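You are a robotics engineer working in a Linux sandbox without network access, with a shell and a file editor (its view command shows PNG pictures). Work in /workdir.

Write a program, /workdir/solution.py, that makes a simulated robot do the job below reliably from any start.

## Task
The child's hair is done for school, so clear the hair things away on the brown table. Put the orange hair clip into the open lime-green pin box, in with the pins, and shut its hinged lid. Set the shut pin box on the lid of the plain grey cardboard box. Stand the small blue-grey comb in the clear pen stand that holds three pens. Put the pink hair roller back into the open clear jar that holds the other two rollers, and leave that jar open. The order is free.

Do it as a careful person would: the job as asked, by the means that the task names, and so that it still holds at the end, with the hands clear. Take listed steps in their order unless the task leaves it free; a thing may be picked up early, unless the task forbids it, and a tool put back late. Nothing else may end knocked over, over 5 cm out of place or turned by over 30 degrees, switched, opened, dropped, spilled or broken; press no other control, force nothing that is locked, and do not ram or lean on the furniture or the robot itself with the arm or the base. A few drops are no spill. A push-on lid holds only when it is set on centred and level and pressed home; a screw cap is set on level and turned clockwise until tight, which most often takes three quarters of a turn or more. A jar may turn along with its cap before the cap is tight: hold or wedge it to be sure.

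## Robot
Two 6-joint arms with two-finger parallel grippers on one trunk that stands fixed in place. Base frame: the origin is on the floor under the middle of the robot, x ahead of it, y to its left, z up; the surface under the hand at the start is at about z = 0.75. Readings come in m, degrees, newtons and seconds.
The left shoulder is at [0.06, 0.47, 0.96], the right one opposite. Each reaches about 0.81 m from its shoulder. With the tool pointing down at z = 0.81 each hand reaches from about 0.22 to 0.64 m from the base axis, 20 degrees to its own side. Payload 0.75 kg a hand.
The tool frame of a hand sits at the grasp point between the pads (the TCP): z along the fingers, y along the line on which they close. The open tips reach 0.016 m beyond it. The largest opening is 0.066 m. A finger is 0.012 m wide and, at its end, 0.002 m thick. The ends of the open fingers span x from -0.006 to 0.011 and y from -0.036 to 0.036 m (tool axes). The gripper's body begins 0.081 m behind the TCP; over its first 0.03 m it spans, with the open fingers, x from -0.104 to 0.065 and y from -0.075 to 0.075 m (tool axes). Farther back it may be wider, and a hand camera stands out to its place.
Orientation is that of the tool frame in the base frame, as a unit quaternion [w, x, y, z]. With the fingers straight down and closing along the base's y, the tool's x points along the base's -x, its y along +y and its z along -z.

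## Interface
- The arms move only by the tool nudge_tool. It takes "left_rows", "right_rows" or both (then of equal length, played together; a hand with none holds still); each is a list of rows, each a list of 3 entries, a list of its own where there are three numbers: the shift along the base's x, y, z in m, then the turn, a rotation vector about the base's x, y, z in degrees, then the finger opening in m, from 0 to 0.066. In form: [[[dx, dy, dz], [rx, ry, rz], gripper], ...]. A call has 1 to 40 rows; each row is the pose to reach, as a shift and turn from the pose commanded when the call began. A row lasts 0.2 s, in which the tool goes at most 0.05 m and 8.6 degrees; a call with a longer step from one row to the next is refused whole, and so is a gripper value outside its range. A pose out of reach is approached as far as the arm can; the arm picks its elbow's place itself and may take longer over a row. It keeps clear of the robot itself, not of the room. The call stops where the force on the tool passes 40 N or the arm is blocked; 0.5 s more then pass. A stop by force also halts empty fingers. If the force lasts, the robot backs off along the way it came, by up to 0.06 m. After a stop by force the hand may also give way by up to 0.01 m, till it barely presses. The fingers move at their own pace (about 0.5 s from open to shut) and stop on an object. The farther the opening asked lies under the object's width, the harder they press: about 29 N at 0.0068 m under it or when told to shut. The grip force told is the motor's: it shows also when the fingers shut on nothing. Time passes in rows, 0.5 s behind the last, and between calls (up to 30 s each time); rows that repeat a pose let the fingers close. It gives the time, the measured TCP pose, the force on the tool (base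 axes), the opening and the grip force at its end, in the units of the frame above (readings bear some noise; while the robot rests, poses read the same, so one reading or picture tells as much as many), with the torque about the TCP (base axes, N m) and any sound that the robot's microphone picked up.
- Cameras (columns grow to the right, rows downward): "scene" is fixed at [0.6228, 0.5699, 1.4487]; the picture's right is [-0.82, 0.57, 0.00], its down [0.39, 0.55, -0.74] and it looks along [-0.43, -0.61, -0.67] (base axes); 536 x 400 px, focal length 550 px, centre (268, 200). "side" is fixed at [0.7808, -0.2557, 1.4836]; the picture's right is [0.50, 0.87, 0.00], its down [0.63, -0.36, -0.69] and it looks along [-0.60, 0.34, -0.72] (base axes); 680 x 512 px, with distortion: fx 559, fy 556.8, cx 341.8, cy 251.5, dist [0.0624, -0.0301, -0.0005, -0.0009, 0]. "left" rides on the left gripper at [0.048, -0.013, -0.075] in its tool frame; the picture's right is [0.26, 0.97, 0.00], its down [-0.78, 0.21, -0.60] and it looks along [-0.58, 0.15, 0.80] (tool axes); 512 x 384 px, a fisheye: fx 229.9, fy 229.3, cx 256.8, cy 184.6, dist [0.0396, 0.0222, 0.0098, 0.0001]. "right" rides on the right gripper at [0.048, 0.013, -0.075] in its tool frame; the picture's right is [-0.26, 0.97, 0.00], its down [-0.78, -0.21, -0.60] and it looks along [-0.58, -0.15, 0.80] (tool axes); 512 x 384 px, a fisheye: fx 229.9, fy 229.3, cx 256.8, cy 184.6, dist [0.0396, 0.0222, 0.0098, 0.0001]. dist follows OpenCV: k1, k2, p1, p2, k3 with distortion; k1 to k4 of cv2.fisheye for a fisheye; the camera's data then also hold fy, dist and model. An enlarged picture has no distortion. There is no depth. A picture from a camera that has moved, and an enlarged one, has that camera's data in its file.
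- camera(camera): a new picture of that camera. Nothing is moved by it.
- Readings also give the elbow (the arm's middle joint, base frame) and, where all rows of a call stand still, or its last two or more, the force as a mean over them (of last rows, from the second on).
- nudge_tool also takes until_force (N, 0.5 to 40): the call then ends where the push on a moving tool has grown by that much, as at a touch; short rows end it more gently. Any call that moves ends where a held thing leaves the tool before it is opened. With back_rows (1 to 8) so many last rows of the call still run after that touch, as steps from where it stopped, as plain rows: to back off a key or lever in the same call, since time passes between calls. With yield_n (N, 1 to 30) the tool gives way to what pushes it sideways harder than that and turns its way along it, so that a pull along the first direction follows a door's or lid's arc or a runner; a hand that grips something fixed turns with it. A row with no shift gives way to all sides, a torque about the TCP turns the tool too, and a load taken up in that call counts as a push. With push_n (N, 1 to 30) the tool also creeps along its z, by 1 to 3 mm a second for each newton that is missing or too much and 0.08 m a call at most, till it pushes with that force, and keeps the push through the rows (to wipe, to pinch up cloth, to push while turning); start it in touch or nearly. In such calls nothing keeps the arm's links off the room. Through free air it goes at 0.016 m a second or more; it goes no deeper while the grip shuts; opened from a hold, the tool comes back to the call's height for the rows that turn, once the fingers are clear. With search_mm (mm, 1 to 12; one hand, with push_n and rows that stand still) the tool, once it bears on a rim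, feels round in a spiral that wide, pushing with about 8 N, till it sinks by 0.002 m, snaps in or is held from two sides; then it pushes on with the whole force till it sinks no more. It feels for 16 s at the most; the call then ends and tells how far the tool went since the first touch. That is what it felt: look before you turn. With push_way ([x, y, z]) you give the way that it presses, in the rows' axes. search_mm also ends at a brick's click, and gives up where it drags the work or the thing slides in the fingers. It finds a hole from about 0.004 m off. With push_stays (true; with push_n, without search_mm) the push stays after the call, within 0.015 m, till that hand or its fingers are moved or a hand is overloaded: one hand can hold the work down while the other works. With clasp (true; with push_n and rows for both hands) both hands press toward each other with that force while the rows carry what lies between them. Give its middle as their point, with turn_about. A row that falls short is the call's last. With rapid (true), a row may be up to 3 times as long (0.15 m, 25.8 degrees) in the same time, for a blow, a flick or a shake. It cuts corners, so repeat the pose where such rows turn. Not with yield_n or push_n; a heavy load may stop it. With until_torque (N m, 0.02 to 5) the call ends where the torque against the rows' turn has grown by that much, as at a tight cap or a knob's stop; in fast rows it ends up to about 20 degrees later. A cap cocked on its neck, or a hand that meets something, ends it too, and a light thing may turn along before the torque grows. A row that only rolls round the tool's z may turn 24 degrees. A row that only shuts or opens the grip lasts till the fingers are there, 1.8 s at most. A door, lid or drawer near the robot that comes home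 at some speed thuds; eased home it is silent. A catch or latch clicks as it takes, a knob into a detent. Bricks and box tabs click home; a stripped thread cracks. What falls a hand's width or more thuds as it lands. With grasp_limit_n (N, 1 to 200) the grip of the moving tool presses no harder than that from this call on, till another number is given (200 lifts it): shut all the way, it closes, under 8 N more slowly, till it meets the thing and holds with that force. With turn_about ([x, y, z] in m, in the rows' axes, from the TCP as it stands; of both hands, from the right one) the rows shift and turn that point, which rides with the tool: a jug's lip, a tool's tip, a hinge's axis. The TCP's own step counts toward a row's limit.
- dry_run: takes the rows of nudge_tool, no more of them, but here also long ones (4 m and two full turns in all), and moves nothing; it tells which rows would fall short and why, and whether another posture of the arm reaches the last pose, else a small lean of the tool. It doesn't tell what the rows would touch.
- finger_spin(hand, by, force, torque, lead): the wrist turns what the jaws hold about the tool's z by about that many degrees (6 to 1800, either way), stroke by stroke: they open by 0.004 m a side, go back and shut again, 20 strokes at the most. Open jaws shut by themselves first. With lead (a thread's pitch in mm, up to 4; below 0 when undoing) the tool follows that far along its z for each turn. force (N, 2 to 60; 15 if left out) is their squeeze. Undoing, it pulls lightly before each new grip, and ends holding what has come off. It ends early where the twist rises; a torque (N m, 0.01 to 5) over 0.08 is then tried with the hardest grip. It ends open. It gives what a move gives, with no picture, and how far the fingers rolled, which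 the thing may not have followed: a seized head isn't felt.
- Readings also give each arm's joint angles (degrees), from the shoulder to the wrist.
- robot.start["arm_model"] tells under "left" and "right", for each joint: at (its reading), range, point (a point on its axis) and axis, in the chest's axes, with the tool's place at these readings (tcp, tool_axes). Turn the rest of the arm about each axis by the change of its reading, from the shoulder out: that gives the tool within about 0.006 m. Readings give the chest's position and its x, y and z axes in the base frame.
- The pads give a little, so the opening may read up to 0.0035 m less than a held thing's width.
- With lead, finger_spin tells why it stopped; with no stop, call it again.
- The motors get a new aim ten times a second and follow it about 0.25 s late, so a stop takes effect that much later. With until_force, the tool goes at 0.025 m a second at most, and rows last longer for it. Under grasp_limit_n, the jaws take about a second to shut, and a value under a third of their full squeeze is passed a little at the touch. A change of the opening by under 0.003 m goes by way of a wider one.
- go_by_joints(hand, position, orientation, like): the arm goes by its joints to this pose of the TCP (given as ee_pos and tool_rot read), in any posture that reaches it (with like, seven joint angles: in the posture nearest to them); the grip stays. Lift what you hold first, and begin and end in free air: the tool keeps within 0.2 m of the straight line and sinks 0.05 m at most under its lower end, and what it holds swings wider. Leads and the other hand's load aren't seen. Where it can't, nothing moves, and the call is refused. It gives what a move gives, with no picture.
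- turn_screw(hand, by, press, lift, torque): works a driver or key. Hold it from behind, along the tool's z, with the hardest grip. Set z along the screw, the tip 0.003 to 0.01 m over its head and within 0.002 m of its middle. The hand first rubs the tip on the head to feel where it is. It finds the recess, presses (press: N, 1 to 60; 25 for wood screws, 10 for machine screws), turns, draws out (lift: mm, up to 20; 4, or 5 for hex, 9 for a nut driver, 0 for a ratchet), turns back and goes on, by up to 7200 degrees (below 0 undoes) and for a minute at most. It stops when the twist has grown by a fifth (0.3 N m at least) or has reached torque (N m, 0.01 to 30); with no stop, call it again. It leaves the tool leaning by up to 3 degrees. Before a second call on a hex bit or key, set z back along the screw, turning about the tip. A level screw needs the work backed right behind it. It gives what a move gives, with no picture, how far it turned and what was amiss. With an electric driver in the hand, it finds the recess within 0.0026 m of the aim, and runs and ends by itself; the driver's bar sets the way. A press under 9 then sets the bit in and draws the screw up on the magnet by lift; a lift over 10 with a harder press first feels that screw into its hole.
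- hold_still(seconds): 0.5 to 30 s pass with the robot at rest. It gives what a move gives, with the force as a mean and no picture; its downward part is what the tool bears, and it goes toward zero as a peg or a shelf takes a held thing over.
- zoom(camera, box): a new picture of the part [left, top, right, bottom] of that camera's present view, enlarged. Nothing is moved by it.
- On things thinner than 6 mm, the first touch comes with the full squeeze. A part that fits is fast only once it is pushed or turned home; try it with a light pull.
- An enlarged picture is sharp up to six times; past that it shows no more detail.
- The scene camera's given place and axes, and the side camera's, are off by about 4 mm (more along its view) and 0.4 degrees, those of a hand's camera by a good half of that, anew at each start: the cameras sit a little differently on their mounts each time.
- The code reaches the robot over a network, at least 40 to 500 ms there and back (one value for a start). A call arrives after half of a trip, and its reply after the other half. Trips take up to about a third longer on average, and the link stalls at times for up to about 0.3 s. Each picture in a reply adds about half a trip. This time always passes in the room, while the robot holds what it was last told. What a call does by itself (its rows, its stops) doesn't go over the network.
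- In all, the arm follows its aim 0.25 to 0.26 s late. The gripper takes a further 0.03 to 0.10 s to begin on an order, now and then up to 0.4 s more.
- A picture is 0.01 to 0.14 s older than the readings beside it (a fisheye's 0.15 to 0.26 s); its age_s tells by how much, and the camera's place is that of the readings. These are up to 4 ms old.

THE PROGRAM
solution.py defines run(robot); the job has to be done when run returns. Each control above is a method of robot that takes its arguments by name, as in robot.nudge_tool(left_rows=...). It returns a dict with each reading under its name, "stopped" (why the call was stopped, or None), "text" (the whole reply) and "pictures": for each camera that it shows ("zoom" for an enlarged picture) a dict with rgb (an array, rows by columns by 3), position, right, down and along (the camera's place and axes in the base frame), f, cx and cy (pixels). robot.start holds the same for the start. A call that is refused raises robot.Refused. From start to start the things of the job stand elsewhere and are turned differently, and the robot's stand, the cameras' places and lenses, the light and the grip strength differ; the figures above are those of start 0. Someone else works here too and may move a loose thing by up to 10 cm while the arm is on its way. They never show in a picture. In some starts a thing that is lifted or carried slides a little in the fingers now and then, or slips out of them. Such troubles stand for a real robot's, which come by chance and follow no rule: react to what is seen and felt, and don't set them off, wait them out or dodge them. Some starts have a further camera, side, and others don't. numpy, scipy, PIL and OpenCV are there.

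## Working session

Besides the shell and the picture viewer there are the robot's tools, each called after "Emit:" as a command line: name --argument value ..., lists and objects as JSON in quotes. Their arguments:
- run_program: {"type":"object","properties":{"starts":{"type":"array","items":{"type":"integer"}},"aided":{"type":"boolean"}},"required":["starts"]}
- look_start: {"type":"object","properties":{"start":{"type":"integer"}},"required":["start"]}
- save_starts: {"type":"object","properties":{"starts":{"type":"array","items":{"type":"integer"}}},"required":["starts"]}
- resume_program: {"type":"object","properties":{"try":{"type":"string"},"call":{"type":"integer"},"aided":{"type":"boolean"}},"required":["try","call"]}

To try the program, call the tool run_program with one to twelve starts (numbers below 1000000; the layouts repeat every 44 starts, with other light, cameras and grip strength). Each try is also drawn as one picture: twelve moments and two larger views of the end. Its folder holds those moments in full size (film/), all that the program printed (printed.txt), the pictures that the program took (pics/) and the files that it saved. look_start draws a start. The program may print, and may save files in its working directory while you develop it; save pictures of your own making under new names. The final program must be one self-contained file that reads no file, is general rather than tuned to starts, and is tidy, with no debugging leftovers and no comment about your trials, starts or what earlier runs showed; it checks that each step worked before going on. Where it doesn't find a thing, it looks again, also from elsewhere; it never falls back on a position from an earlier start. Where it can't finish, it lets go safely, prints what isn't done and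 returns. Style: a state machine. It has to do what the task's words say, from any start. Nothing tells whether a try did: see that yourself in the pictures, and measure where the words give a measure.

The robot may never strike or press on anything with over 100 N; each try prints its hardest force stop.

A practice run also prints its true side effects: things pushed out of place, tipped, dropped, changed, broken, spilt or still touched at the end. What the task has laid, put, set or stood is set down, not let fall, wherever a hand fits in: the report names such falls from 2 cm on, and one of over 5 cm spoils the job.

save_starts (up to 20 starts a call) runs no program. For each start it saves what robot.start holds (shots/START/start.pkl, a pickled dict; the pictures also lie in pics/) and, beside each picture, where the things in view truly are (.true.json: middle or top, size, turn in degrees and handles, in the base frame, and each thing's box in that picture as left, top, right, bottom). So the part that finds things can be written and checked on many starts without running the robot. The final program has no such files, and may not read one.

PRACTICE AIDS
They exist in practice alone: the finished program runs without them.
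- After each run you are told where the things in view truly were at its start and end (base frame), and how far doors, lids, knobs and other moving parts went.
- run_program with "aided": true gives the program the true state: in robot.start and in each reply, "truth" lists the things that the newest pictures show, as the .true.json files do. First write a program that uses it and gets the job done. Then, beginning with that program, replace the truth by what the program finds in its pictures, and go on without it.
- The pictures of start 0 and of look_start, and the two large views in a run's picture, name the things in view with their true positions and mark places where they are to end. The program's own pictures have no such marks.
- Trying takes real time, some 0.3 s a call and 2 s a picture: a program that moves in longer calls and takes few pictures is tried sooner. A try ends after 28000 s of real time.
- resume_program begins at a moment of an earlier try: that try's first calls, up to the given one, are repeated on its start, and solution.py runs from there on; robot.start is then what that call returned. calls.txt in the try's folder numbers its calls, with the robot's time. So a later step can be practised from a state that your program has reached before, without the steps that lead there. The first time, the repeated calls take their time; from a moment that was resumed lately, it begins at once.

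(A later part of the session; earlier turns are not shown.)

```bash
cd /workdir; ls; ls src dev; cat src/40_things.py
```

```text
dev
pics
runs
shots
solution.py
src
src_035
start0
v
dev:
__pycache__
a1.py
a2.py
a3.py
b1.py
build.py
c1.py
calls.py
cam.py
cb.py
cc.py
cm.py
core.py
cu.py
cv.py
dims.py
dims2.py
e1.py
e2.py
e3.py
e4.py
e5.py
ed.py
ex.py
f1.py
f2.py
fin.py
fr.py
fr2.py
fr3.py
fr4.py
fs.py
fs2.py
fz.py
g1.py
g2.py
g3.py
jr.py
k1.py
k2.py
k3.py
k4.py
k5.py
k6.py
k7.py
kin.py
lg.py
loc.py
m1.py
p1.py
p2.py
pins.py
prof.py
qs.py
rec.py
rel.py
reloc.py
rep.py
replay.py
s1.py
s10.py
s11.py
s12.py
s13.py
s2.py
s3.py
s4.py
s5.py
s6.py
s7.py
s8.py
s9.py
sb.py
t1.py
t10.py
t11.py
t12.py
t2.py
t3.py
t4.py
t5.py
t6.py
t7.py
t8.py
t9.py
tt.py
util.py
v1.py
v2.py
v3.py
vw.py
x_body.py
x_close.py
x_collect.py
x_drop.py
x_lid.py
x_one.py
x_res.py
x_servo.py
x_servo2.py
x_trace.py

src:
10_base.py
20_view.py
30_arm.py
40_things.py
50_sight.py
60_plan.py
70_scene.py
80_job.py
# ---------------------------------------------------------------- the things: their shapes and how they look

def outline(length, width, radius, z):
    """A level rounded rectangle, centred, its length along x."""
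    angles = (np.arange(4)[:, None] + np.linspace(0, 1, 5)).ravel() * np.pi / 2
    corners = np.repeat([[1, 1], [-1, 1], [-1, -1], [1, -1]], 5, 0) * [length / 2 - radius, width / 2 - radius]
    return np.c_[corners + radius * np.c_[np.cos(angles), np.sin(angles)], np.full(20, z)]


def circle(radius, z):
    return outline(2 * radius, 2 * radius, radius, z)


def prism(length, width, radius, low, high):
    return np.vstack([outline(length, width, radius, z) for z in (low, high)])


def walls(solid, spacing=0.004):
    """Points on a prism's walls, closest together under its top."""
    loops = [np.vstack([loop, loop[:1]]) for loop in np.split(solid, 2)]
    run = np.r_[0, np.cumsum(norm(np.diff(loops[1], axis=0)) + 1e-9)]
    low, high = (np.stack([np.interp(np.arange(0, run[-1], spacing), run, c) for c in loop.T], -1) for loop in loops)
    shares = np.linspace(0, 1, 2 + int(norm(high[0] - low[0]) / 0.014))[:, None, None] ** 1.3
    return (high + shares * (low - high)).reshape(-1, 3)


def block(solid, spacing=0.004):
    """Points on a prism's walls and top."""
    top = solid[20:]
    inner = [walls(np.tile(top.mean(0) + (top - top.mean(0)) * k, (2, 1)), 2 * spacing) for k in (0.7, 0.35)]
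    return np.unique(np.vstack([walls(solid, spacing), *inner]), axis=0)


def greenness(view):
    r, g, b = view.relative().transpose(2, 0, 1)
    return np.clip(np.minimum(g - b, 2.5 * (g - r) + 0.3) - 0.12, 0, None) * max(view.wood[1] / 110, 1)


def orangeness(view):
    """Brightness counts too, since orange washes out to a pale yellow in strong light."""
    light, rg, gb = view.cue(View.tones)
    return 2 * np.clip(np.minimum(gb + 0.4 * np.clip(light, -0.3, 0.6) - 0.1, 2 * (rg + 0.3)), 0, 0.5)


def warmth(view):
    r, g, b = view.relative().transpose(2, 0, 1)
    return 0.6 * (2.3 * r - g - b) + 1.5 * view.cue(orangeness)


def blueness(view):
    """White counts against it, since glare is bluer than wood too."""
    light, rg, gb = view.cue(View.tones)
    glare = np.clip(light - 0.3, 0, 1) + np.clip(blur(np.float32(view.rgb[..., 1]), 0.6) - 170, 0, None) / 57
    return 5 * np.clip(np.minimum(-gb, -1.5 * rg), -0.1, 0.5) - glare


def deep_blue(view):
    _, rg, gb = view.cue(View.tones)
    return (gb < -0.2) & (rg < -0.19)


def pinkness(view):
    light, rg, gb = view.cue(View.tones)
    return 0.5 * light + 4 * np.clip(np.min([-gb, rg + 0.25, gb + 0.6], 0), -0.1, 0.25)


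def paleness(view):
    light, rg, _ = view.cue(View.tones)
    return light + 2 * np.clip(-rg, 0, 0.3)


def brightness(view):
    return view.cue(View.tones)[0]


def haze(view):
    light, rg, _ = view.cue(View.tones)
    return light + 8 * np.clip(-rg, -0.1, 0.25)


class Shape:
    """A thing's model, with its origin under its middle.

    The cue is high on the thing and low around it. Solids are convex and known by their silhouettes; rims are
    level loops, with the sign of the cue's step from outside to inside; a lid is solids that swing on the hinge.
    The body is points on its surface.
    It looks the same after a turn by 1 / turns of a circle; 0 stands for a round thing.
    """

    def __init__(self, cue, solids=(), rims=(), body=None, turns=2, lid=()):
        self.cue, self.solids, self.rims, self.turns, self.lid = cue, list(solids), list(rims), turns, lid
        self.points = walls(solids[0]) if body is None else body
        self.girth = np.ptp(self.points[:, :2], axis=0).min() / 2

    def parts(self, angle):
        return self.solids + [swung(part, angle) for part in self.lid] + [rim for rim, _ in self.rims]

    def body(self, angle=0.0):
        return np.vstack([self.points, swung(LID_BODY, angle)]) if self.lid else self.points


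def swung(points, angle):
    """Points of the pin box's lid, given from its hinge, with the lid open by the angle."""
    return Pose(HINGE, turn(0, -angle)).apply(points)


HINGE = np.array([0, 0.030, 0.02])
BOX_HEIGHT, BOX_FLOOR, SHUT_HEIGHT, AJAR = 0.02, 0.004, 0.0267, 5 * RAD
BOX = prism(0.0625, 0.0557, 0.0078, 0, BOX_HEIGHT)
LID = prism(0.064, 0.057, 0.0078, 0.001, 0.0067) - [0, 0.0306, 0]
TAB = prism(0.018, 0.007, 0.0005, 0.001, 0.0035) - [0, 0.061, 0]
BARREL = prism(0.04, 0.004, 0.0005, -0.002, 0.002)
LID_BODY = np.vstack([block(LID), walls(TAB, 0.002), grid([-0.005, 0, 0.005], [-0.06], [-0.006, -0.002])])
CLIP_JAW = np.array([[x, side * y, z] for side in (1, -1)
                     for x, y, z in ((-0.0245, 0.0066, 0.012), (0, 0.0066, 0.0075), (0.025, 0.0055, 0.0025))])
COMB_LENGTH, COMB_WIDTH, COMB_THICKNESS = 0.0977, 0.0288, 0.003
GREY_BOX_HEIGHT = 0.063
ROLLER_RADIUS, ROLLER_HEIGHT = 0.011, 0.06
ROLLER = prism(0.022, 0.022, ROLLER_RADIUS, 0, ROLLER_HEIGHT)
RING = [(circle(0.0114, ROLLER_HEIGHT), 1), (circle(0.008, ROLLER_HEIGHT), -1)]
JAR_HEIGHT, JAR_FLOOR = 0.089, 0.004
STAND_SIDE, STAND_HEIGHT, STAND_FLOOR = 0.0687, 0.077, 0.003
DIVIDERS = [prism(0.002, 0.064, 0, STAND_FLOOR, 0.07) + [0.003, 0, 0],
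            prism(0.035, 0.002, 0, STAND_FLOOR, 0.07) + [-0.0145, 0.0155, 0]]

# The red, the orange and the lilac pen: how well a colour fits, and from what height up it has that colour.
PEN_LENGTH, PEN_RADIUS = 0.133, 0.0042
PEN_COLOURS = ((lambda rg, gb: 2 * np.minimum(rg - 0.3, 1 - 4 * gb), 0.088),
               (lambda rg, gb: 5 * np.minimum(rg + 0.05, gb), 0.088),
               (lambda rg, gb: 14 * np.min([-gb - 0.05, rg - gb + 0.04, 0.1 - rg], 0), 0.0))

SHAPES = {
    "pin box": Shape(greenness, [BOX], turns=1, lid=[LID, TAB, BARREL],
                     body=np.vstack([walls(BOX), walls(prism(0.0575, 0.051, 0.0055, 0.01, BOX_HEIGHT), 0.003)])),
    "clip": Shape(warmth, [np.vstack([outline(0.05, 0.0115, 0.0005, 0), CLIP_JAW])], turns=1,
                  body=walls(prism(0.05, 0.012, 0.0005, 0, 0.008), 0.003)),
    "comb": Shape(blueness, [prism(COMB_LENGTH, COMB_WIDTH, 0.001, 0, COMB_THICKNESS)]),
    "grey box": Shape(paleness, rims=[(outline(0.092, 0.072, 0.001, GREY_BOX_HEIGHT), 1)],
                      body=block(prism(0.092, 0.072, 0.001, 0, GREY_BOX_HEIGHT), 0.008)),
    "roller": Shape(pinkness, [ROLLER], turns=0, body=walls(ROLLER, 0.003)),
    "lying roller": Shape(pinkness, rims=[(outline(ROLLER_HEIGHT, 0.024, 0.001, ROLLER_RADIUS), 1)], body=ROLLER),
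    "ring": Shape(brightness, rims=RING, turns=0, body=walls(ROLLER, 0.003)),
    "jar": Shape(haze, [np.vstack([circle(0.0335, 0), circle(0.0325, 0.088)])], turns=0,
                 body=np.vstack([walls(prism(0.067, 0.067, 0.0335, 0, JAR_HEIGHT), 0.008),
                                 walls(prism(0.061, 0.061, 0.0305, 0.08, JAR_HEIGHT), 0.003)])),
    "stand": Shape(haze, [prism(STAND_SIDE, STAND_SIDE, 0.003, 0, STAND_HEIGHT)], turns=4,
                   body=np.vstack([walls(prism(STAND_SIDE, STAND_SIDE, 0.003, 0, STAND_HEIGHT), 0.008),
                                   walls(prism(0.0637, 0.0637, 0.001, 0.075, STAND_HEIGHT), 0.003)])),
    "dividers": Shape(haze, DIVIDERS, turns=1, body=np.vstack([walls(d, 0.003) for d in DIVIDERS])),
}
```

```bash
cd /workdir; cat dev/s13.py; cat dev/x_drop.py; cat dev/build.py
```

```text
from vw import *
def nth_survey(run,a,b):
    V=run_views(run); C=[l for l in pickle.load(open('/workdir/runs/%s/log.pkl'%run,'rb')) if l[0]!='note']
    W=[v for n,v in sorted(V.items()) if v.info['ok'] and a<=n<=b]; T={}
    for i in range(a,b+1):
        for t in C[i][2].get('truth') or []:
            if not(t['name']=='hair roller' and t['foot_top_z'][0]>0.752): T[t['name']]=t
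    return W,T
def p0(v): return pinkness(v)
def p1(v):
    light, rg, gb = v.cue(View.tones); return 0.5 * light + 4 * np.clip(np.min([-gb, rg + 0.25, gb + 0.6, 0.1-rg], 0), -0.1, 0.25)
def p2(v):
    light, rg, gb = v.cue(View.tones); return 1.2 * light + 4 * np.clip(np.min([-gb, rg + 0.25, gb + 0.6, 0.1-rg], 0), -0.1, 0.25)
def p3(v):
    light, rg, gb = v.cue(View.tones); return 1.2 * light + 4 * np.clip(np.min([-gb, rg + 0.32, gb + 0.4, 0.1-rg], 0), -0.1, 0.15)
def p4(v):
    light, rg, gb = v.cue(View.tones); return 4*np.clip(np.min([0.5*light, 0.05-gb, 2*(rg+0.35), 0.1-rg, gb+0.45],0),0,0.25)
def p5(v): return 0.5*v.cue(View.tones)[0]+p4(v)
if __name__=='__main__':
  for run,a,b in (('036_start42',45,64),('036_start12',44,63),('036_start28',45,64),('036_start42',253,271),('036_start12',242,260)):
    W,T=nth_survey(run,a,b); S=Scene(); out=''; [S.table.add(v) for v in W]; S.things={k:s for k,s in W[0].things.items() if k!='roller'}; c=T['hair roller']['centre'][:2]
    for cn in sys.argv[1:]:
        SHAPES['roller'].cue=SHAPES['lying roller'].cue=globals()[cn]
        G=[g for g in candidates(W,SHAPES['lying roller'],8,*EVERYWHERE) if S._vacant('roller',g.pose)][:5]
        F=[S.refit('roller',W,g._replace(pose=g.pose@ON_ITS_SIDE),1.5) for g in G]; D=[norm(g.pose.p[:2]-c) for g in G]
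        t=best_of([f for f,d in zip(F,D) if d<0.015]); f=best_of([f for f,d in zip(F,D) if d>0.06])
        out+=' | %s #%s %.2f/%.2f %s'%(cn,np.argmin(D),t.quality,f.quality,(f.pose.p[:2]*1e3).round().astype(int))
    print(run,out,flush=True)
DROP=['roller','clip']
_travel0=Job.travel
def _travel(self,hand):
    if self.held and self.name in DROP and not self.tries['dropped '+self.name] and not self.scene.could_spill(self.name):
        self.tries['dropped '+self.name]+=1
        path=route(self.arm,hand,self.load(),self.obstacles(),3.5*RAD)
        f=np.random.default_rng(int(abs(self.arm.pose.p[0])*1e6)).uniform(0.1,0.9)
        self.arm.follow(path[:max(int(f*len(path)),1)])
        print('   !! DROP',self.name,'at %.2f'%f,(self.arm.pose.p*1e3).round())
        self.arm.grip(self.arm.opening+0.006); self.arm.grip(0)
        raise Trouble('dropped on purpose')
    return _travel0(self,hand)
Job.travel=_travel
import glob,sys
# usage: build.py [extra dev files...]   -> /workdir/solution.py ; with no extras gives the clean program
parts=[open(f).read() for f in sorted(glob.glob('/workdir/src/[0-9]*.py'))]
core=''.join(parts).rstrip()+'\n'
open('/workdir/dev/core.py','w').write(core)
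extra=''.join('\n\n'+open('/workdir/dev/'+f).read() for f in sys.argv[1:])
open('/workdir/solution.py','w').write(core+extra)
```

```bash
cd /workdir; cat src/70_scene.py
```

```text
# ---------------------------------------------------------------- what is known of the table

# The least quality at which a fit counts as the thing, in the order in which things are looked for.
CONVINCING = {"pin box": 0.25, "grey box": 0.25, "jar": 0.2, "stand": 0.2, "comb": 0.3, "clip": 0.3, "roller": 0.22}
HOLDERS = {"roller": "jar", "comb": "stand", "clip": "pin box", "pin box": "grey box"}
ON_ITS_SIDE = Pose([0, 0, ROLLER_RADIUS], turn(1, np.pi / 2)) @ Pose([0, 0, -ROLLER_HEIGHT / 2])
PEN_CAPS = grid(*[np.arange(-0.05, 0.05, 0.003)] * 2, np.arange(0.09, 0.125, 0.008))
STAND_INSIDE = grid(*[np.arange(-0.03, 0.031, 0.003)] * 2, np.arange(0.02, 0.08, 0.006))
EVERYWHERE = np.array([0.42, 0.04]), np.array([0.25, 0.44])
NOTHING = Sighting(Pose(), 0.0, 0.0)


def best_of(sightings):
    return max(sightings, key=lambda seen: seen.quality, default=NOTHING)


def shape_of(name, pose):
    return SHAPES["ring" if name == "roller" and upright(pose) else name]


def hints(name, views, table):
    """Where a clear holder may be, as middles and spans, going by the rollers or the orange pen cap in it."""
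    if name == "jar":
        return [(seen.pose.p, 0.02) for seen in candidates(views, SHAPES["ring"], 4, *EVERYWHERE, TABLE + JAR_FLOOR)]
    if name != "stand":
        return []
    xs, ys = (np.arange(middle - span, middle + span, 0.003) for middle, span in zip(*EVERYWHERE))
    levels = [strength(views, orangeness, grid(xs, ys, [TABLE + z]).reshape(len(xs), -1, 3))
              for z in np.arange(0.095, 0.125, 0.006)]
    caps = np.max([level - blur(level, 5) for level in levels], 0) * table.covers(grid(xs, ys), 0.02).reshape(len(xs), -1)
    return [(np.array([xs[i], ys[j]]), 0.035) for i, j in peaks(caps, 5, 20)]


def rings_in(views, jar):
    """The rollers that stand in the jar."""
    rough = candidates(views, SHAPES["ring"], 5, jar.p, 0.025, TABLE + JAR_FLOOR)
    fine = [fit(views, SHAPES["ring"], seen.pose, on_table(0.001, 0)) for seen in rough]
    rings = []
    for seen in sorted(fine, key=lambda seen: -seen.quality):
        if (seen.quality > 0.18 and norm(seen.pose.p - jar.p) < 0.025
                and all(norm(seen.pose.p - ring.p) > 0.018 for ring in rings)):
            rings.append(seen.pose)
    return rings


class Scene:
    """The job's things with what they hold, and the heights of everything else."""

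    def __init__(self):
        self.table = TableMap()
        self.things, self.contents = {}, {}
        self.latched = False
        self.clutter = ROBOT_BODY

    def pose(self, name):
        if name not in self.things:
            raise Trouble(f"the {name} has not been found")
        return self.things[name].pose

    def body(self, name, lid_swing=1.0):
        points = SHAPES[name].body(self.things[name].angle * lid_swing)
        return self.pose(name).apply(np.vstack([points, self.contents.get(name, points[:0])]))

    def points(self, *but):
        return np.vstack([self.clutter] + [self.body(name) for name in self.things if name not in but])

    def could_spill(self, name):
        return name == "pin box" and not self.latched

    def is_apart(self, name, sureness=0.0):
        """Tells whether the thing is seen away from its holder, with so many times the convincing quality."""
        return (name in self.things and self.things[name].quality >= sureness * CONVINCING[name]
                and norm((self.pose(name).p - self.pose(HOLDERS[name]).p)[:2]) > 0.04)

    def _vacant(self, name, pose):
        """Tells whether the thing could be there: on the table, and not in another thing's place."""
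        return self.table.covers(pose.p[None, :2], 0)[0] and all(
            norm((pose.p - seen.pose.p)[:2]) > 0.8 * (SHAPES[name].girth + SHAPES[other].girth)
            for other, seen in self.things.items() if other != name)

    def _guesses(self, name, views, near, span, lying=False):
        """Rough sightings of a thing, in each way that it may be turned."""
        form = name if name != "roller" else "lying roller" if lying else "ring"
        quarters = {"pin box": range(4), "clip": (0, 2)}.get(name, [0])
        angles = np.array([0, 35, 70, 100]) * RAD if self.could_spill(name) else [0.0]
        rough = [seen for seen in candidates(views, SHAPES[form], 6, near, span) if self._vacant(name, seen.pose)]
        return [Sighting(seen.pose @ standing(0, 0, quarter * np.pi / 2, 0) @ (ON_ITS_SIDE if lying else Pose()), angle, 0)
                for seen in rough[:4] if seen.quality > 0.6 * rough[0].quality for quarter in quarters for angle in angles]

    def refit(self, name, views, seen, spread=1.0):
        shape = shape_of(name, seen.pose)
        twist = 0 if shape.turns == 0 and upright(seen.pose) else 4 * RAD
        return fit(views, shape, seen.pose, on_table(0.003, twist) * spread, seen.angle, 0 if self.latched else 6 * RAD * spread)

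    def _best_guess(self, name, views, guesses):
        """The best fit among the guesses; the jar must hold rollers and the stand pens."""
        found = [self.refit(name, views, guess, 1.5) for guess in guesses]
        if name == "jar":
            found = [seen for seen in found if rings_in(views, seen.pose)]
        if name == "stand":
            found = [seen for seen in found if strength(views, orangeness, seen.pose.apply(PEN_CAPS)[None]).max() > 0.1]
        return best_of(found)

    def find(self, name, views, may_lie=False):
        """Looks for a thing anywhere within reach; tells whether it is there."""
        self.things.pop(name, None)
        self.latched &= name != "pin box"
        regions = [EVERYWHERE] + hints(name, views, self.table)
        for lying in (False, True)[:1 + may_lie]:
            guesses = [guess for region in regions for guess in self._guesses(name, views, *region, lying)]
            seen = self._best_guess(name, views, guesses)
            if seen.quality > CONVINCING[name]:
                self.things[name] = seen
                return True
        return False

    def follow(self, name, views):
        """Finds a thing again at or near its last place; tells whether it is there."""
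        last = self.things[name]
        here = self.refit(name, views, last)
        away = [guess for guess in self._guesses(name, views, last.pose.p, 0.12, not upright(last.pose))
                if norm((guess.pose.p - here.pose.p)[:2]) > 0.005 or here.quality < 1.3 * CONVINCING[name] or name == "clip"]
        there = self._best_guess(name, views, away)
        seen = there if there.quality > 1.15 * here.quality else here
        if seen.quality < CONVINCING[name] * (0.7 if seen is here else 1):
            return False
        step = 2 * np.pi / (SHAPES[name].turns or 360)
        back = step * np.round(wrap(last.pose.yaw - seen.pose.yaw) / step) if upright(seen.pose) else 0
        self.things[name] = seen._replace(pose=seen.pose @ standing(0, 0, back, 0))
        return True

    def confirm(self, name, view):
        """Tells whether the view plainly shows the thing in its place."""
        seen = self.refit(name, [view], self.things[name])
        if seen.quality < CONVINCING[name] or norm(seen.pose.p - self.pose(name).p) > 0.003:
            return False
        self.things[name] = seen
        return True

    def is_stowed(self, name, views):
        """Tells whether the thing is seen where it is to end."""
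        holder = self.pose(HOLDERS[name])
        if name == "roller":
            return self.study_jar(views) > 2
        if name == "comb":
            return max(strength([view], deep_blue, holder.apply(STAND_INSIDE)[None]).mean() for view in views) > 0.03
        floor, tilt = (BOX_FLOOR, 8) if name == "clip" else (GREY_BOX_HEIGHT, 1)
        rough = [seen.pose @ standing(0, 0, yaw, 0) for seen in candidates(views, SHAPES[name], 2, holder.p, 0.025, TABLE + floor)
                 for yaw in np.arange(0, 2 * np.pi, np.pi if name == "clip" else np.pi / 2)]
        seen = best_of(fit(views, SHAPES[name], pose, pivoting(pose, pose, [0.003, 0.003, 0.001], [tilt, tilt, 5]))
                       for pose in rough)
        if seen.quality < CONVINCING[name]:
            return False
        self.things[name], placed = seen, holder.inv() @ seen.pose
        if name == "clip":
            return (np.abs(placed.apply(SHAPES[name].solids[0])) < [0.0315, 0.028, 0.027]).all()
        return (np.abs(placed.p[:2]) < [0.025, 0.018]).all()

    def study_jar(self, views):
        """Notes where the rollers in the jar stand; gives their number."""
        jar = self.pose("jar")
        rings = rings_in(views, jar)
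        if len(rings) >= 2:
            self.contents["jar"] = np.vstack([(jar.inv() @ ring).apply(SHAPES["roller"].body()) for ring in rings])
        return len(rings)

    def study_stand(self, views):
        """Notes which way round the stand's dividers are and how its pens lean."""
        turned = [self.pose("stand") @ standing(0, 0, quarter * np.pi / 2, 0) for quarter in range(4)]
        stand = max(turned, key=lambda pose: fit(views, SHAPES["dividers"], pose, on_table(0.0006, 0.3 * RAD)).quality)
        pens = [np.linspace(foot, top, 30)[:, None] + circle(PEN_RADIUS, 0)[::3] for foot, top in find_pens(views, stand)]
        self.things["stand"] = self.things["stand"]._replace(pose=stand)
        self.contents["stand"] = np.vstack([SHAPES["dividers"].body(), np.reshape(pens, (-1, 3))])

    def stow(self, name):
        """Counts a thing among its holder's contents from now on."""
        if name in self.things:
            points = self.pose(HOLDERS[name]).inv().apply(self.body(name))
            self.contents[HOLDERS[name]] = np.vstack([points, self.contents.get(HOLDERS[name], points[:0])])
            del self.things[name]

    def map_clutter(self, views):
        """Whatever no picture sees bare wood through is taken as filled, from the table up."""
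        xs, ys, zs = np.arange(0.18, 0.82, 0.004), np.arange(-0.44, 0.56, 0.004), np.arange(0.002, 0.14, 0.005)
        voxels = grid(xs, ys, TABLE + zs).reshape(len(xs), -1, 3)
        free = sum(view.sample(cv2.erode(np.float32(view.bare()), np.ones((2, 2))), voxels) > 0.98 for view in views)
        heights = 0.005 * np.cumprod(free.reshape(len(xs), len(ys), -1) == 0, 2).sum(2)
        cells = grid(xs, ys)
        known = cKDTree(np.vstack([[0, 0, 0]] + [self.body(name) for name in self.things])[:, :2]).query(cells)[0] < 0.014
        known = binary_fill_holes(known.reshape(heights.shape))
        heights *= ~known & self.table.covers(cells, 0.02).reshape(heights.shape)
        heights = heights[:len(xs) // 2 * 2, :len(ys) // 2 * 2].reshape(len(xs) // 2, 2, -1, 2).max((1, 3)).ravel()
        tops = np.c_[grid(xs[1::2] - 0.002, ys[1::2] - 0.002), heights]
        columns = np.vstack([tops - depth * UP for depth in np.arange(0, 0.14, 0.04)])
        self.clutter = np.vstack([ROBOT_BODY, columns[columns[:, 2] > 0.001] + TABLE * UP])

    def free_spots(self, name):
        """Poses on the bare table with room for the thing, and a cost for each that falls with the room."""
        spots = grid(np.arange(0.22, 0.6, 0.02), np.arange(-0.3, 0.4, 0.02))
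        radius = norm(SHAPES[name].points[:, :2]).max()
        gaps = cKDTree(self.points(name)[:, :2]).query(spots)[0] - radius
        good = (gaps > 0.012) & self.table.covers(spots, radius + 0.035)
        index, yaw = grid(np.flatnonzero(good), np.arange(12) * np.pi / 6).T
        return standing(*spots[index.astype(int)].T, yaw), 3 * np.clip(1 - gaps[index.astype(int)] / 0.07, 0, 1) ** 2
```

```bash
cd /workdir; cat src/80_job.py
```

```text
# ---------------------------------------------------------------- the job

# Each step with the step that must be done before it, and its words.
STEPS = {"roller": (None, "put the roller into the jar"), "comb": (None, "stand the comb in the pen stand"),
         "clip": (None, "put the clip into the pin box"), "lid": ("clip", "shut the pin box"),
         "pin box": ("lid", "set the pin box on the grey box")}

# Where the left hand looks over the table from, as x, y and heading, in turn for each survey; the right one mirrors it.
LOOKOUTS = ([(0.28, 0.08, -15), (0.51, 0.28, -90), (0.4, 0.24, -105)], [(0.4, 0.12, -45), (0.48, 0.2, -90), (0.28, 0.28, -105)])
PARKED = (0.28, 0.47, 0)
EASY, MOST_TRIES, MOST_TROUBLES = 8.0, 14, 12
# An open lid swings back by this factor, and no harm done, if a finger brushes it.
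LID_GIVE = 1.08

# What is in the hand: the opening that holds it, the model that it is watched by, and where in the hand that fits.
Held = namedtuple("Held", "opening shape look")


def lookout(arm, x, y, heading):
    side = np.sign(arm.shoulder[1])
    return Pose([x, side * y, 1.0], turn(2, side * heading * RAD) @ DOWNWARD)


class Job:
    """The state machine: each state is a method that gives the next state."""

    def __init__(self, robot):
        self.robot, self.scene = robot, Scene()
        self.arms = [Arm(robot, name) for name in ("left", "right")]
        self.done, self.tries = set(), Counter()
        self.step = self.name = self.holder = self.plan = self.held = None
        self.scene.table.add(self.fixed_view(robot.start["pictures"]["scene"]))

    # Looking.

    def picture(self, camera):
        return self.robot.camera(camera=camera)["pictures"][camera]

    def fixed_view(self, picture):
        view = View(picture)
        for arm in self.arms:
            arm.hide_in(view)
        self.hide_load(view)
        return view

    def hide_load(self, view):
        if self.held:
            view.hide(self.arm.pose.apply((self.load()[:, None] + grid(*[[-0.002, 0.002]] * 3)).reshape(-1, 3)))

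    def look(self):
        view = View(self.picture(self.arm.name))
        view.located = self.arm.locate(view, self.scene.table)
        return view

    def inspect(self, name):
        """Close views of a thing from two sides."""
        target, points = self.scene.pose(name).p * [1, 1, 0] + self.scene.body(name)[:, 2].max() * UP, self.scene.points()
        choices = {arm: [vantage(arm, target, 0.075, heading * RAD, points) for heading in (-60, 60)] for arm in self.arms}
        self.use(min(self.arms, key=lambda arm: sum(c for c, _ in choices[arm]) - 0.5 * (arm is self.arm)))
        views = []
        for cost, hand in sorted(choices[self.arm], key=lambda c: norm(self.arm.joints_for(c[1]) - self.arm.q)):
            if np.isfinite(cost):
                self.travel(hand)
                self.arm.open()
                views.append(self.look())
        if not views:
            raise Trouble(f"no hand can look at the {name}")
        return views

    def peek(self, name, view):
        """Steps aside to where the fingers and their load hide least of the thing, and looks from there."""
        arm, body = self.arm, self.scene.body(name)[None]
        shifts = grid(*[np.arange(-0.09, 0.1, 0.03)] * 2, [0.01, 0.04])
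        hands = arm.pose.shifted(shifts)
        shown = np.array([view.at(hand @ arm.lens_pose()).sample(view.cue(View.shown), body).mean() for hand in hands])
        joints = arm.joints_for(hands)
        able = (arm.slack(joints) > 0) & (clearance(hands, arm.opening, self.load(), self.obstacles()) > 0.015)
        if able.any():
            self.travel(hands[np.where(able, shown - 1.5 * norm(shifts) - 0.2 * strain(joints), -np.inf).argmax()])
        view = self.look()
        self.hide_load(view)
        return view

    def has_moved(self, name, view):
        """Finds a thing again in this view, with the scene camera's help if need be; tells whether it was moved."""
        before = self.scene.pose(name)
        if not (self.scene.follow(name, [view]) or self.scene.follow(name, [view, self.fixed_view(self.picture("scene"))])):
            raise Trouble(f"the {name} is no longer where it was")
        step = before.step_to(self.scene.pose(name))
        return norm(step[:3]) > 0.005 or norm(step[3:]) > 6 * RAD

    def sight_load(self, view, spread):
        """Where in the hand the picture shows the load, if it may have slid by so much between the pads."""
        hand = self.arm.pose
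        thing = hand @ self.held.look
        modes = pivoting(thing, hand, [0.002, 0.0004, 0.002], [1, 4, 1]) * spread
        seen = fit([view], self.held.shape, thing, modes, self.scene.things[self.name].angle)
        return seen._replace(pose=hand.inv() @ seen.pose)

    def check_hold(self, view):
        """Makes sure that the thing is still held, and tells whether it sits as it did; if not, notes how it sits now."""
        if abs(self.arm.opening - self.held.opening) > 0.004 or self.arm.opening < 0.001:
            raise Trouble(f"the {self.name} has slipped")
        steady, *slid = (self.sight_load(view, spread) for spread in (0.15, 1, 3))
        seen = best_of(slid)
        if seen.quality < max(1.3 * steady.quality, CONVINCING[self.name]):
            return True
        self.plan = self.plan._replace(grasp=self.plan.grasp @ self.held.look @ seen.pose.inv())
        self.held = self.held._replace(look=seen.pose)
        return False

    # Moving.

    def load(self):
        """Points on what the hand carries, in its frame."""
        if not self.held:
            return np.zeros((1, 3))
        return self.plan.grasp.inv().apply(SHAPES[self.name].body(self.scene.things[self.name].angle)[::3])

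    def obstacles(self):
        return self.scene.points(self.name if self.held else None)

    def travel(self, hand):
        self.arm.follow(route(self.arm, hand, self.load(), self.obstacles(), (3.5 if self.held else 5.5) * RAD))

    def park(self):
        if norm(self.arm.pose.p - lookout(self.arm, *PARKED).p) > 0.04:
            self.travel(lookout(self.arm, *PARKED))

    def use(self, arm):
        if arm is not self.arm:
            self.park()
            self.arm = arm

    def lower(self, hand, rise, until_touch=False):
        """Comes in along the rise in ever shorter moves, and backs out if something is in the way."""
        distance = (self.arm.pose.p - hand.p) @ unit(rise)
        for left in (0.08, 0.06, 0.04, 0.024, 0.012, 0.004, 0)[:-1 if until_touch else None]:
            if left < distance - 0.007:
                goal = hand.shifted(left * unit(rise))
                self.arm.move(goal, 0.006)
                if (self.arm.pose.p - goal.p) @ unit(rise) > 0.008:
                    self.arm.move(hand.shifted(rise))
                    raise Trouble("something is in the hand's way")
        if until_touch and not self.arm.touch_down(hand.shifted(0.004 * UP), 0.022):
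            raise Trouble("nothing is felt under the hand")
        if not until_touch and self.arm.pose.p[2] > hand.p[2] + 0.0025:
            self.arm.move(hand, touching=True)

    def pass_rim(self):
        """Takes the roller past the jar's rim nearer the middle, and only then over to its spot."""
        inwards = 0.6 * (self.scene.pose("jar").p - self.plan.place.p) * [1, 1, 0]
        self.arm.move(self.above_place().shifted(inwards))
        self.arm.move(self.above_place().shifted(inwards - 0.028 * UP), 0.006)
        self.arm.move(self.above_place().shifted(-0.035 * UP), 0.004, within=0.0015)

    def let_go(self, play, rise):
        """Stops pressing, opens the fingers by the play and draws back along the rise."""
        self.arm.move(self.arm.pose, touching=True)
        pose = self.arm.pose @ self.plan.grasp.inv()
        if not self.holder:
            pose = standing(*pose.apply(SHAPES[self.name].solids[0]).mean(0)[:2], self.plan.place.yaw)
        self.scene.things[self.name] = self.scene.things[self.name]._replace(pose=pose)
        width, self.held = self.held.opening, None
        self.arm.grip(width + 0.001 + play)
        self.arm.move(self.arm.pose.shifted(0.5 * rise), 0.004)
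        self.arm.move(self.arm.pose.shifted(0.6 * rise))

    # Planning.

    def places(self, name):
        pose, points = self.scene.pose(HOLDERS[name]), self.scene.points(name)
        if name == "roller":
            return places_in_jar(pose, points)
        if name == "comb":
            return places_in_stand(pose, points)
        if name == "clip":
            return places_in_box(pose, self.scene.pose(name), points)
        return places_on_grey_box(pose)

    def stopovers(self, name, arms, hands, costs):
        """Places on the table that these hand poses reach, the cheaper the easier it is to go on from there."""
        poses, own = self.scene.free_spots(name)
        own = own + 2 * norm(poses.p - self.scene.pose(name).p)
        onward, points = grasps_of(name, Sighting(standing(0, 0), 0.0, 1.0)), self.scene.points(name)
        placing = [placing_costs(arm, onward, self.places(name), points).min(1) for arm in self.arms]
        ahead = cost_by_pose(self.arms, onward.hands, onward.costs + np.array(placing), poses)
        best = np.argsort(own + np.minimum(ahead, 20) + cost_by_pose(arms, hands, costs, poses))[:24]
        ahead = [min((picking_costs(arm, onward, poses[i], points) + cost).min() for arm, cost in zip(self.arms, placing))
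                 for i in best]
        if self.scene.could_spill(name):
            ahead = np.add(ahead, [self.plan_lid(poses[i]).cost + self.hindrance(poses[i]) for i in best])
        turns = ROLLER_TURNS if name == "roller" else Pose()[None]
        return varied(poses[best].shifted(0.0005 * UP), own[best] + np.minimum(ahead, 100), RISE, 0.009, turns)

    def plan_carrying(self, name, direct=True):
        """The best way to carry a thing: straight to its holder, or else to the table first; also gives that holder."""
        pose, others = self.scene.pose(name), self.scene.points(name)
        grasps, around = grasps_of(name, self.scene.things[name]), np.vstack([others, self.scene.body(name, LID_GIVE)])
        terms = around, others, self.scene.could_spill(name)
        plan = best_plan(self.arms, grasps, pose, self.places(name), *terms) if direct else NO_PLAN
        if plan.cost > EASY:
            picking = [picking_costs(arm, grasps, pose, around) for arm in self.arms]
            stop = best_plan(self.arms, grasps, pose, self.stopovers(name, self.arms, grasps.hands, picking), *terms)
            if stop.cost + 3 < min(plan.cost, 100):
                return stop._replace(cost=stop.cost + 3), None
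        return plan, HOLDERS[name]

    def plan_lid(self, pose):
        return plan_shutting(self.arms, self.scene.things["pin box"]._replace(pose=pose), self.scene.points("pin box", "clip"))

    def least_picking_cost(self, name, seen, points):
        return min(picking_costs(arm, grasps_of(name, seen), seen.pose, points).min() for arm in self.arms)

    def hindrance(self, box):
        """How much harder the clip is to take with the open pin box at this pose."""
        if "clip" not in self.scene.things:
            return 0.0
        others = self.scene.points("pin box", "clip")
        crowded = np.vstack([others, box.apply(SHAPES["pin box"].body(self.scene.things["pin box"].angle))])
        free, hindered = (min(self.least_picking_cost("clip", self.scene.things["clip"], p), 100) for p in (others, crowded))
        return hindered - free

    def plan_step(self, step):
        """Gives the thing to handle next for this step, the plan, and the holder that it goes to."""
        if step in ("roller", "comb", "pin box"):
            return step, *self.plan_carrying(step)
        box, others = self.scene.pose("pin box"), self.scene.points("pin box", "clip", "roller")
        shutting = self.plan_lid(box)
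        choice = ("pin box", shutting, None) if step == "lid" else ("clip", *self.plan_carrying("clip"))
        hardest = max(choice[1].cost, shutting.cost, self.least_picking_cost("pin box", Sighting(box, 0.0, 1.0), others))
        if hardest < (np.inf if self.tries[step] else EASY) or self.tries["open box"] > 2:
            return choice
        nearer = ("pin box", *self.plan_carrying("pin box", direct=False))
        return nearer if nearer[1].cost < hardest + 2 else choice

    def plan_placing(self):
        """Chooses the place anew for the grip as it is, on the table if the holder is out of reach; gives the play there."""
        arm, grasp, hands = self.arm, self.plan.grasp, self.plan.grasp[None]
        grasps = Grasps(hands, np.zeros(1), None, np.array([self.held.opening + 0.001]))
        while True:
            places = self.places(self.name) if self.holder else self.stopovers(self.name, [arm], hands, [np.zeros(1)])
            joints = arm.joints_for(places.poses @ grasp)
            swing = np.abs(joints - arm.joints_for(self.plan.place @ grasp)).max(-1)
            costs = placing_costs(arm, grasps, places, self.obstacles())[0] + np.minimum(swing, 1.5)
            if self.scene.could_spill(self.name):
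                costs += sway_cost(arm, arm.q, joints, grasp)
            if np.isfinite(costs).any():
                self.plan = self.plan._replace(place=places.poses[costs.argmin()], rise=places.rises[costs.argmin()])
                return places.play
            if not self.holder:
                raise Trouble(f"there is no place to set the {self.name} down")
            self.holder = None

    def above_place(self):
        return (self.plan.place @ self.plan.grasp).shifted(self.plan.rise)

    # The states.

    def survey(self):
        """Looks over the whole table, from other places each time, and finds the things."""
        scene = self.scene
        self.tries["survey"] += 1
        for self.arm in sorted(self.arms, key=lambda arm: arm is not self.arm):
            self.park()
        views = [self.fixed_view(self.picture("scene"))]
        scene.table.add(views[0])
        for self.arm in self.arms[::-1]:
            self.arm.open()
            own = []
            for spot in LOOKOUTS[(self.tries["survey"] - 1) % len(LOOKOUTS)] + [PARKED]:
                self.travel(lookout(self.arm, *spot))
                own.append(self.look())
                if own[-1].located:
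                    scene.table.add(own[-1])
                    views.append(own[-1])
            if self.tries["survey"] == 1:
                self.arm.find_fingertips(own)
            if not any(view.located for view in own):
                raise Trouble(f"the {self.arm.name} hand's pictures don't match the table")
        for name in CONVINCING:
            if name not in self.done and not (name in scene.things and scene.follow(name, views)):
                scene.contents.pop(name, None)
                scene.find(name, views, may_lie=name == "roller" and (self.tries[name] > 0 or self.tries["survey"] > 2))
        if "pin box" in scene.things and scene.things["pin box"].angle > AJAR:
            self.done.discard("lid")
        scene.map_clutter(views)
        if "stand" in scene.things and "stand" not in scene.contents:
            scene.study_stand(views)
            close = self.inspect("stand")
            scene.follow("stand", views + close)
            scene.study_stand(views + close)
        if "jar" in scene.things and "roller" not in self.done and scene.study_jar(views) != 2:
            scene.study_jar(self.inspect("jar"))
        for name, holder in HOLDERS.items():
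            if self.tries[name] and name not in self.done and holder in scene.things and not scene.is_apart(name, 1.4):
                self.check_stowed(name)
        return self.choose

    def choose(self):
        """Takes the first open step that is easy, or else the least hard."""
        steps = [step for step, (before, _) in STEPS.items()
                 if step not in self.done and before in self.done | {None} and self.tries[step] < MOST_TRIES]
        choices = []
        for step in steps:
            needed = {"pin box"} if step == "lid" else {step, HOLDERS[step]}
            if needed <= set(self.scene.things):
                choices.append((step, *self.plan_step(step)))
                if choices[-1][2].cost < 2 * EASY:
                    break
        choices = [choice for choice in choices if np.isfinite(choice[2].cost)]
        if not choices:
            if steps:
                raise Trouble("no way is seen to " + " or to ".join(STEPS[step][1] for step in steps))
            return self.finish
        self.step, self.name, self.plan, self.holder = min(choices, key=lambda choice: choice[2].cost)
        self.tries[self.step] += 1
        self.use(self.plan.arm)
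        return self.shut if self.plan.grasp is None else self.pick

    def pick(self):
        """Comes down on the thing, looking twice on the way, and takes it."""
        arm, name, scene, plan = self.arm, self.name, self.scene, self.plan

        def hand():
            return scene.pose(name) @ plan.grasp

        above = hand().shifted(RISE)
        hovers = above.shifted(np.array([-above.R[:, 2], UP, 0.5 * UP, 0 * UP]) * STAND_OFF)
        joints = arm.joints_for(hovers)
        able = ((arm.slack(joints) > 0) & (np.abs(joints - joints[-1]).max(-1) < 1)
                & (hand_gap(hovers, FULLY_OPEN, scene.points()) > 0.012))
        arm.grip(FULLY_OPEN if able.any() else plan.opening)
        self.travel(hovers[able.argmax() if able.any() else -1])
        if self.has_moved(name, self.look()):
            return self.choose
        arm.grip(plan.opening)
        arm.move(hand().shifted(RISE + 0.015 * UP))
        arm.move(hand().shifted(RISE), 0.006)
        if self.has_moved(name, self.look()):
            arm.follow(arm.raised(arm.q, 0.03))
            return self.choose
        if name == "pin box":
            arm.move(hand().shifted((TABLE + SHUT_HEIGHT + 0.004 - hand().p[2]) * UP), 0.004, within=0.0012)
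        self.lower(hand(), RISE, until_touch=scene.body(name)[:, 2].max() < TABLE + 0.01)
        if arm.pose.p[2] > hand().p[2] + 0.006:
            raise Trouble(f"the fingers don't get down to the {name}")
        arm.grip(0, FIRST_TOUCH)
        width = arm.grip(0)
        if not max(0.6 * plan.width - 0.002, 0.0008) < width < plan.width + 0.005:
            arm.grip(plan.opening)
            raise Trouble(f"the fingers did not close on the {name}")
        view = self.look()
        seen = scene.refit(name, [view], scene.things[name], 0.6)
        if seen.quality > CONVINCING[name]:
            scene.things[name] = seen
        self.plan = self.plan._replace(grasp=scene.pose(name).inv() @ arm.pose)
        self.held = Held(width, shape_of(name, scene.pose(name)), self.plan.grasp.inv())
        self.held = self.held._replace(look=self.sight_load(view, 1).pose)
        self.tries["holding"] = 0
        self.tries["open box"] += scene.could_spill(name)
        arm.move(arm.pose.shifted(RISE), 0.006)
        return self.deliver

    def deliver(self):
        """Carries the thing above its place, looks until all is as planned, lowers it and lets go."""
        arm, scene, grasp, just_seen = self.arm, self.scene, self.plan.grasp, False
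        self.check_hold(self.look())
        if not self.tries["holding"] and norm(self.plan.grasp.p - grasp.p) > 0.012:
            return self.set_down
        play = self.plan_placing()
        for _ in range(8):
            if norm(arm.pose.step_to(self.above_place()) * [1, 1, 1, 0.1, 0.1, 0.1]) > 0.02:
                self.travel(self.above_place().shifted(0.012 * UP))
            arm.move(self.above_place(), 0.006)
            view = self.look()
            steady = self.check_hold(view)
            self.hide_load(view)
            if self.holder and not scene.confirm(self.holder, view) and not just_seen:
                view, steady = self.peek(self.holder, view), False
                just_seen = not self.has_moved(self.holder, view)
                if self.holder == "jar":
                    scene.study_jar([view])
            if self.holder or not steady:
                play = self.plan_placing()
            if steady and norm(arm.pose.step_to(self.above_place()) * [1, 1, 0.5, 0.05, 0.05, 0.05]) < 0.005:
                break
        else:
            raise Trouble(f"the {self.name} can't be lined up with its place")
        if self.holder == "jar":
            self.pass_rim()
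        self.lower(self.plan.place @ self.plan.grasp, self.plan.rise, until_touch=self.holder in (None, "grey box"))
        self.let_go(play, self.plan.rise)
        return self.verify

    def shut(self):
        """Swings the lid over with the closed fingertips, so slowly that the box stays put, and presses it home."""
        arm = self.arm
        arm.open()
        self.travel(self.plan.place.shifted(2 * RISE))
        if self.has_moved("pin box", self.look()):
            return self.choose
        box = self.scene.things["pin box"]
        sweep = Pose(box.pose.apply(lid_sweep(box.angle)), self.plan.place.R)
        arm.grip(0.002)
        self.lower(sweep[0], 2 * RISE)
        arm.clicked = False
        arm.follow(arm.joints_for(sweep[1:-4]))
        for depth in (-0.002, 0.003, 0.007, 0.012, 0.018):
            if not arm.clicked:
                arm.move(sweep[-1].shifted(-depth * UP), 0.003, touching=True)
        arm.move(sweep[-1].shifted(RISE))
        self.scene.things["pin box"] = box._replace(angle=0.0)
        return self.verify

    def check_stowed(self, name):
        views = self.inspect(HOLDERS[name])
        if name != "pin box":
            self.scene.follow(HOLDERS[name], views)
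        if self.scene.is_stowed(name, views):
            self.done.add(name)
            self.scene.stow(name)
        elif name in ("roller", "comb") and not self.scene.is_apart(name):
            self.scene.things.pop(name, None)
        return name in self.done

    def verify(self):
        """Looks whether the thing just handled is as it should be."""
        if self.holder:
            if not self.check_stowed(self.name):
                raise Trouble(f"the {self.name} is not seen in its place")
        elif not self.scene.follow(self.name, self.inspect(self.name)):
            raise Trouble(f"the {self.name} is not where it was left")
        elif self.plan.grasp is None and self.scene.things["pin box"].angle < AJAR:
            self.scene.latched = self.plan.arm.clicked or self.tries["lid"] > 2
            if self.scene.latched:
                self.scene.things["pin box"] = self.scene.things["pin box"]._replace(angle=0.0)
                self.done.add("lid")
        return self.choose

    def recover(self):
        """With a load, tries its holder once more and then the table; with none, starts again from a fresh look."""
        self.tries["trouble"] += 1
        if self.held and self.arm.grip(0) < max(0.4 * self.held.opening, 0.001):
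            self.held = None
        if not self.held:
            self.arm.follow(self.arm.raised(self.arm.q, 0.04))
            return self.survey if self.tries["trouble"] < MOST_TROUBLES else self.finish
        self.tries["holding"] += 1
        self.held = self.held._replace(opening=self.arm.opening)
        if self.tries["holding"] > 1:
            self.holder = None
        return self.deliver if self.tries["holding"] < 4 else self.set_down

    def set_down(self):
        """For a load that hangs by a thread or has nowhere to go: lowers it straight down until it rests on something."""
        try:
            self.arm.touch_down(self.arm.pose, self.arm.pose.p[2] - TABLE + 0.01)
        finally:
            self.let_go(0.009, RISE)
        return self.survey

    def finish(self):
        self.park()


def run(robot):
    job = Job(robot)
    state = job.survey
    while state and job.tries["trouble"] < 2 * MOST_TROUBLES:
        try:
            state = state()
        except (Trouble, robot.Refused, np.linalg.LinAlgError) as trouble:
            print(f"Trouble: {trouble}")
            state = job.recover
    for step, (_, words) in STEPS.items():
        if step not in job.done:
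            print(f"Not done: {words}")
```

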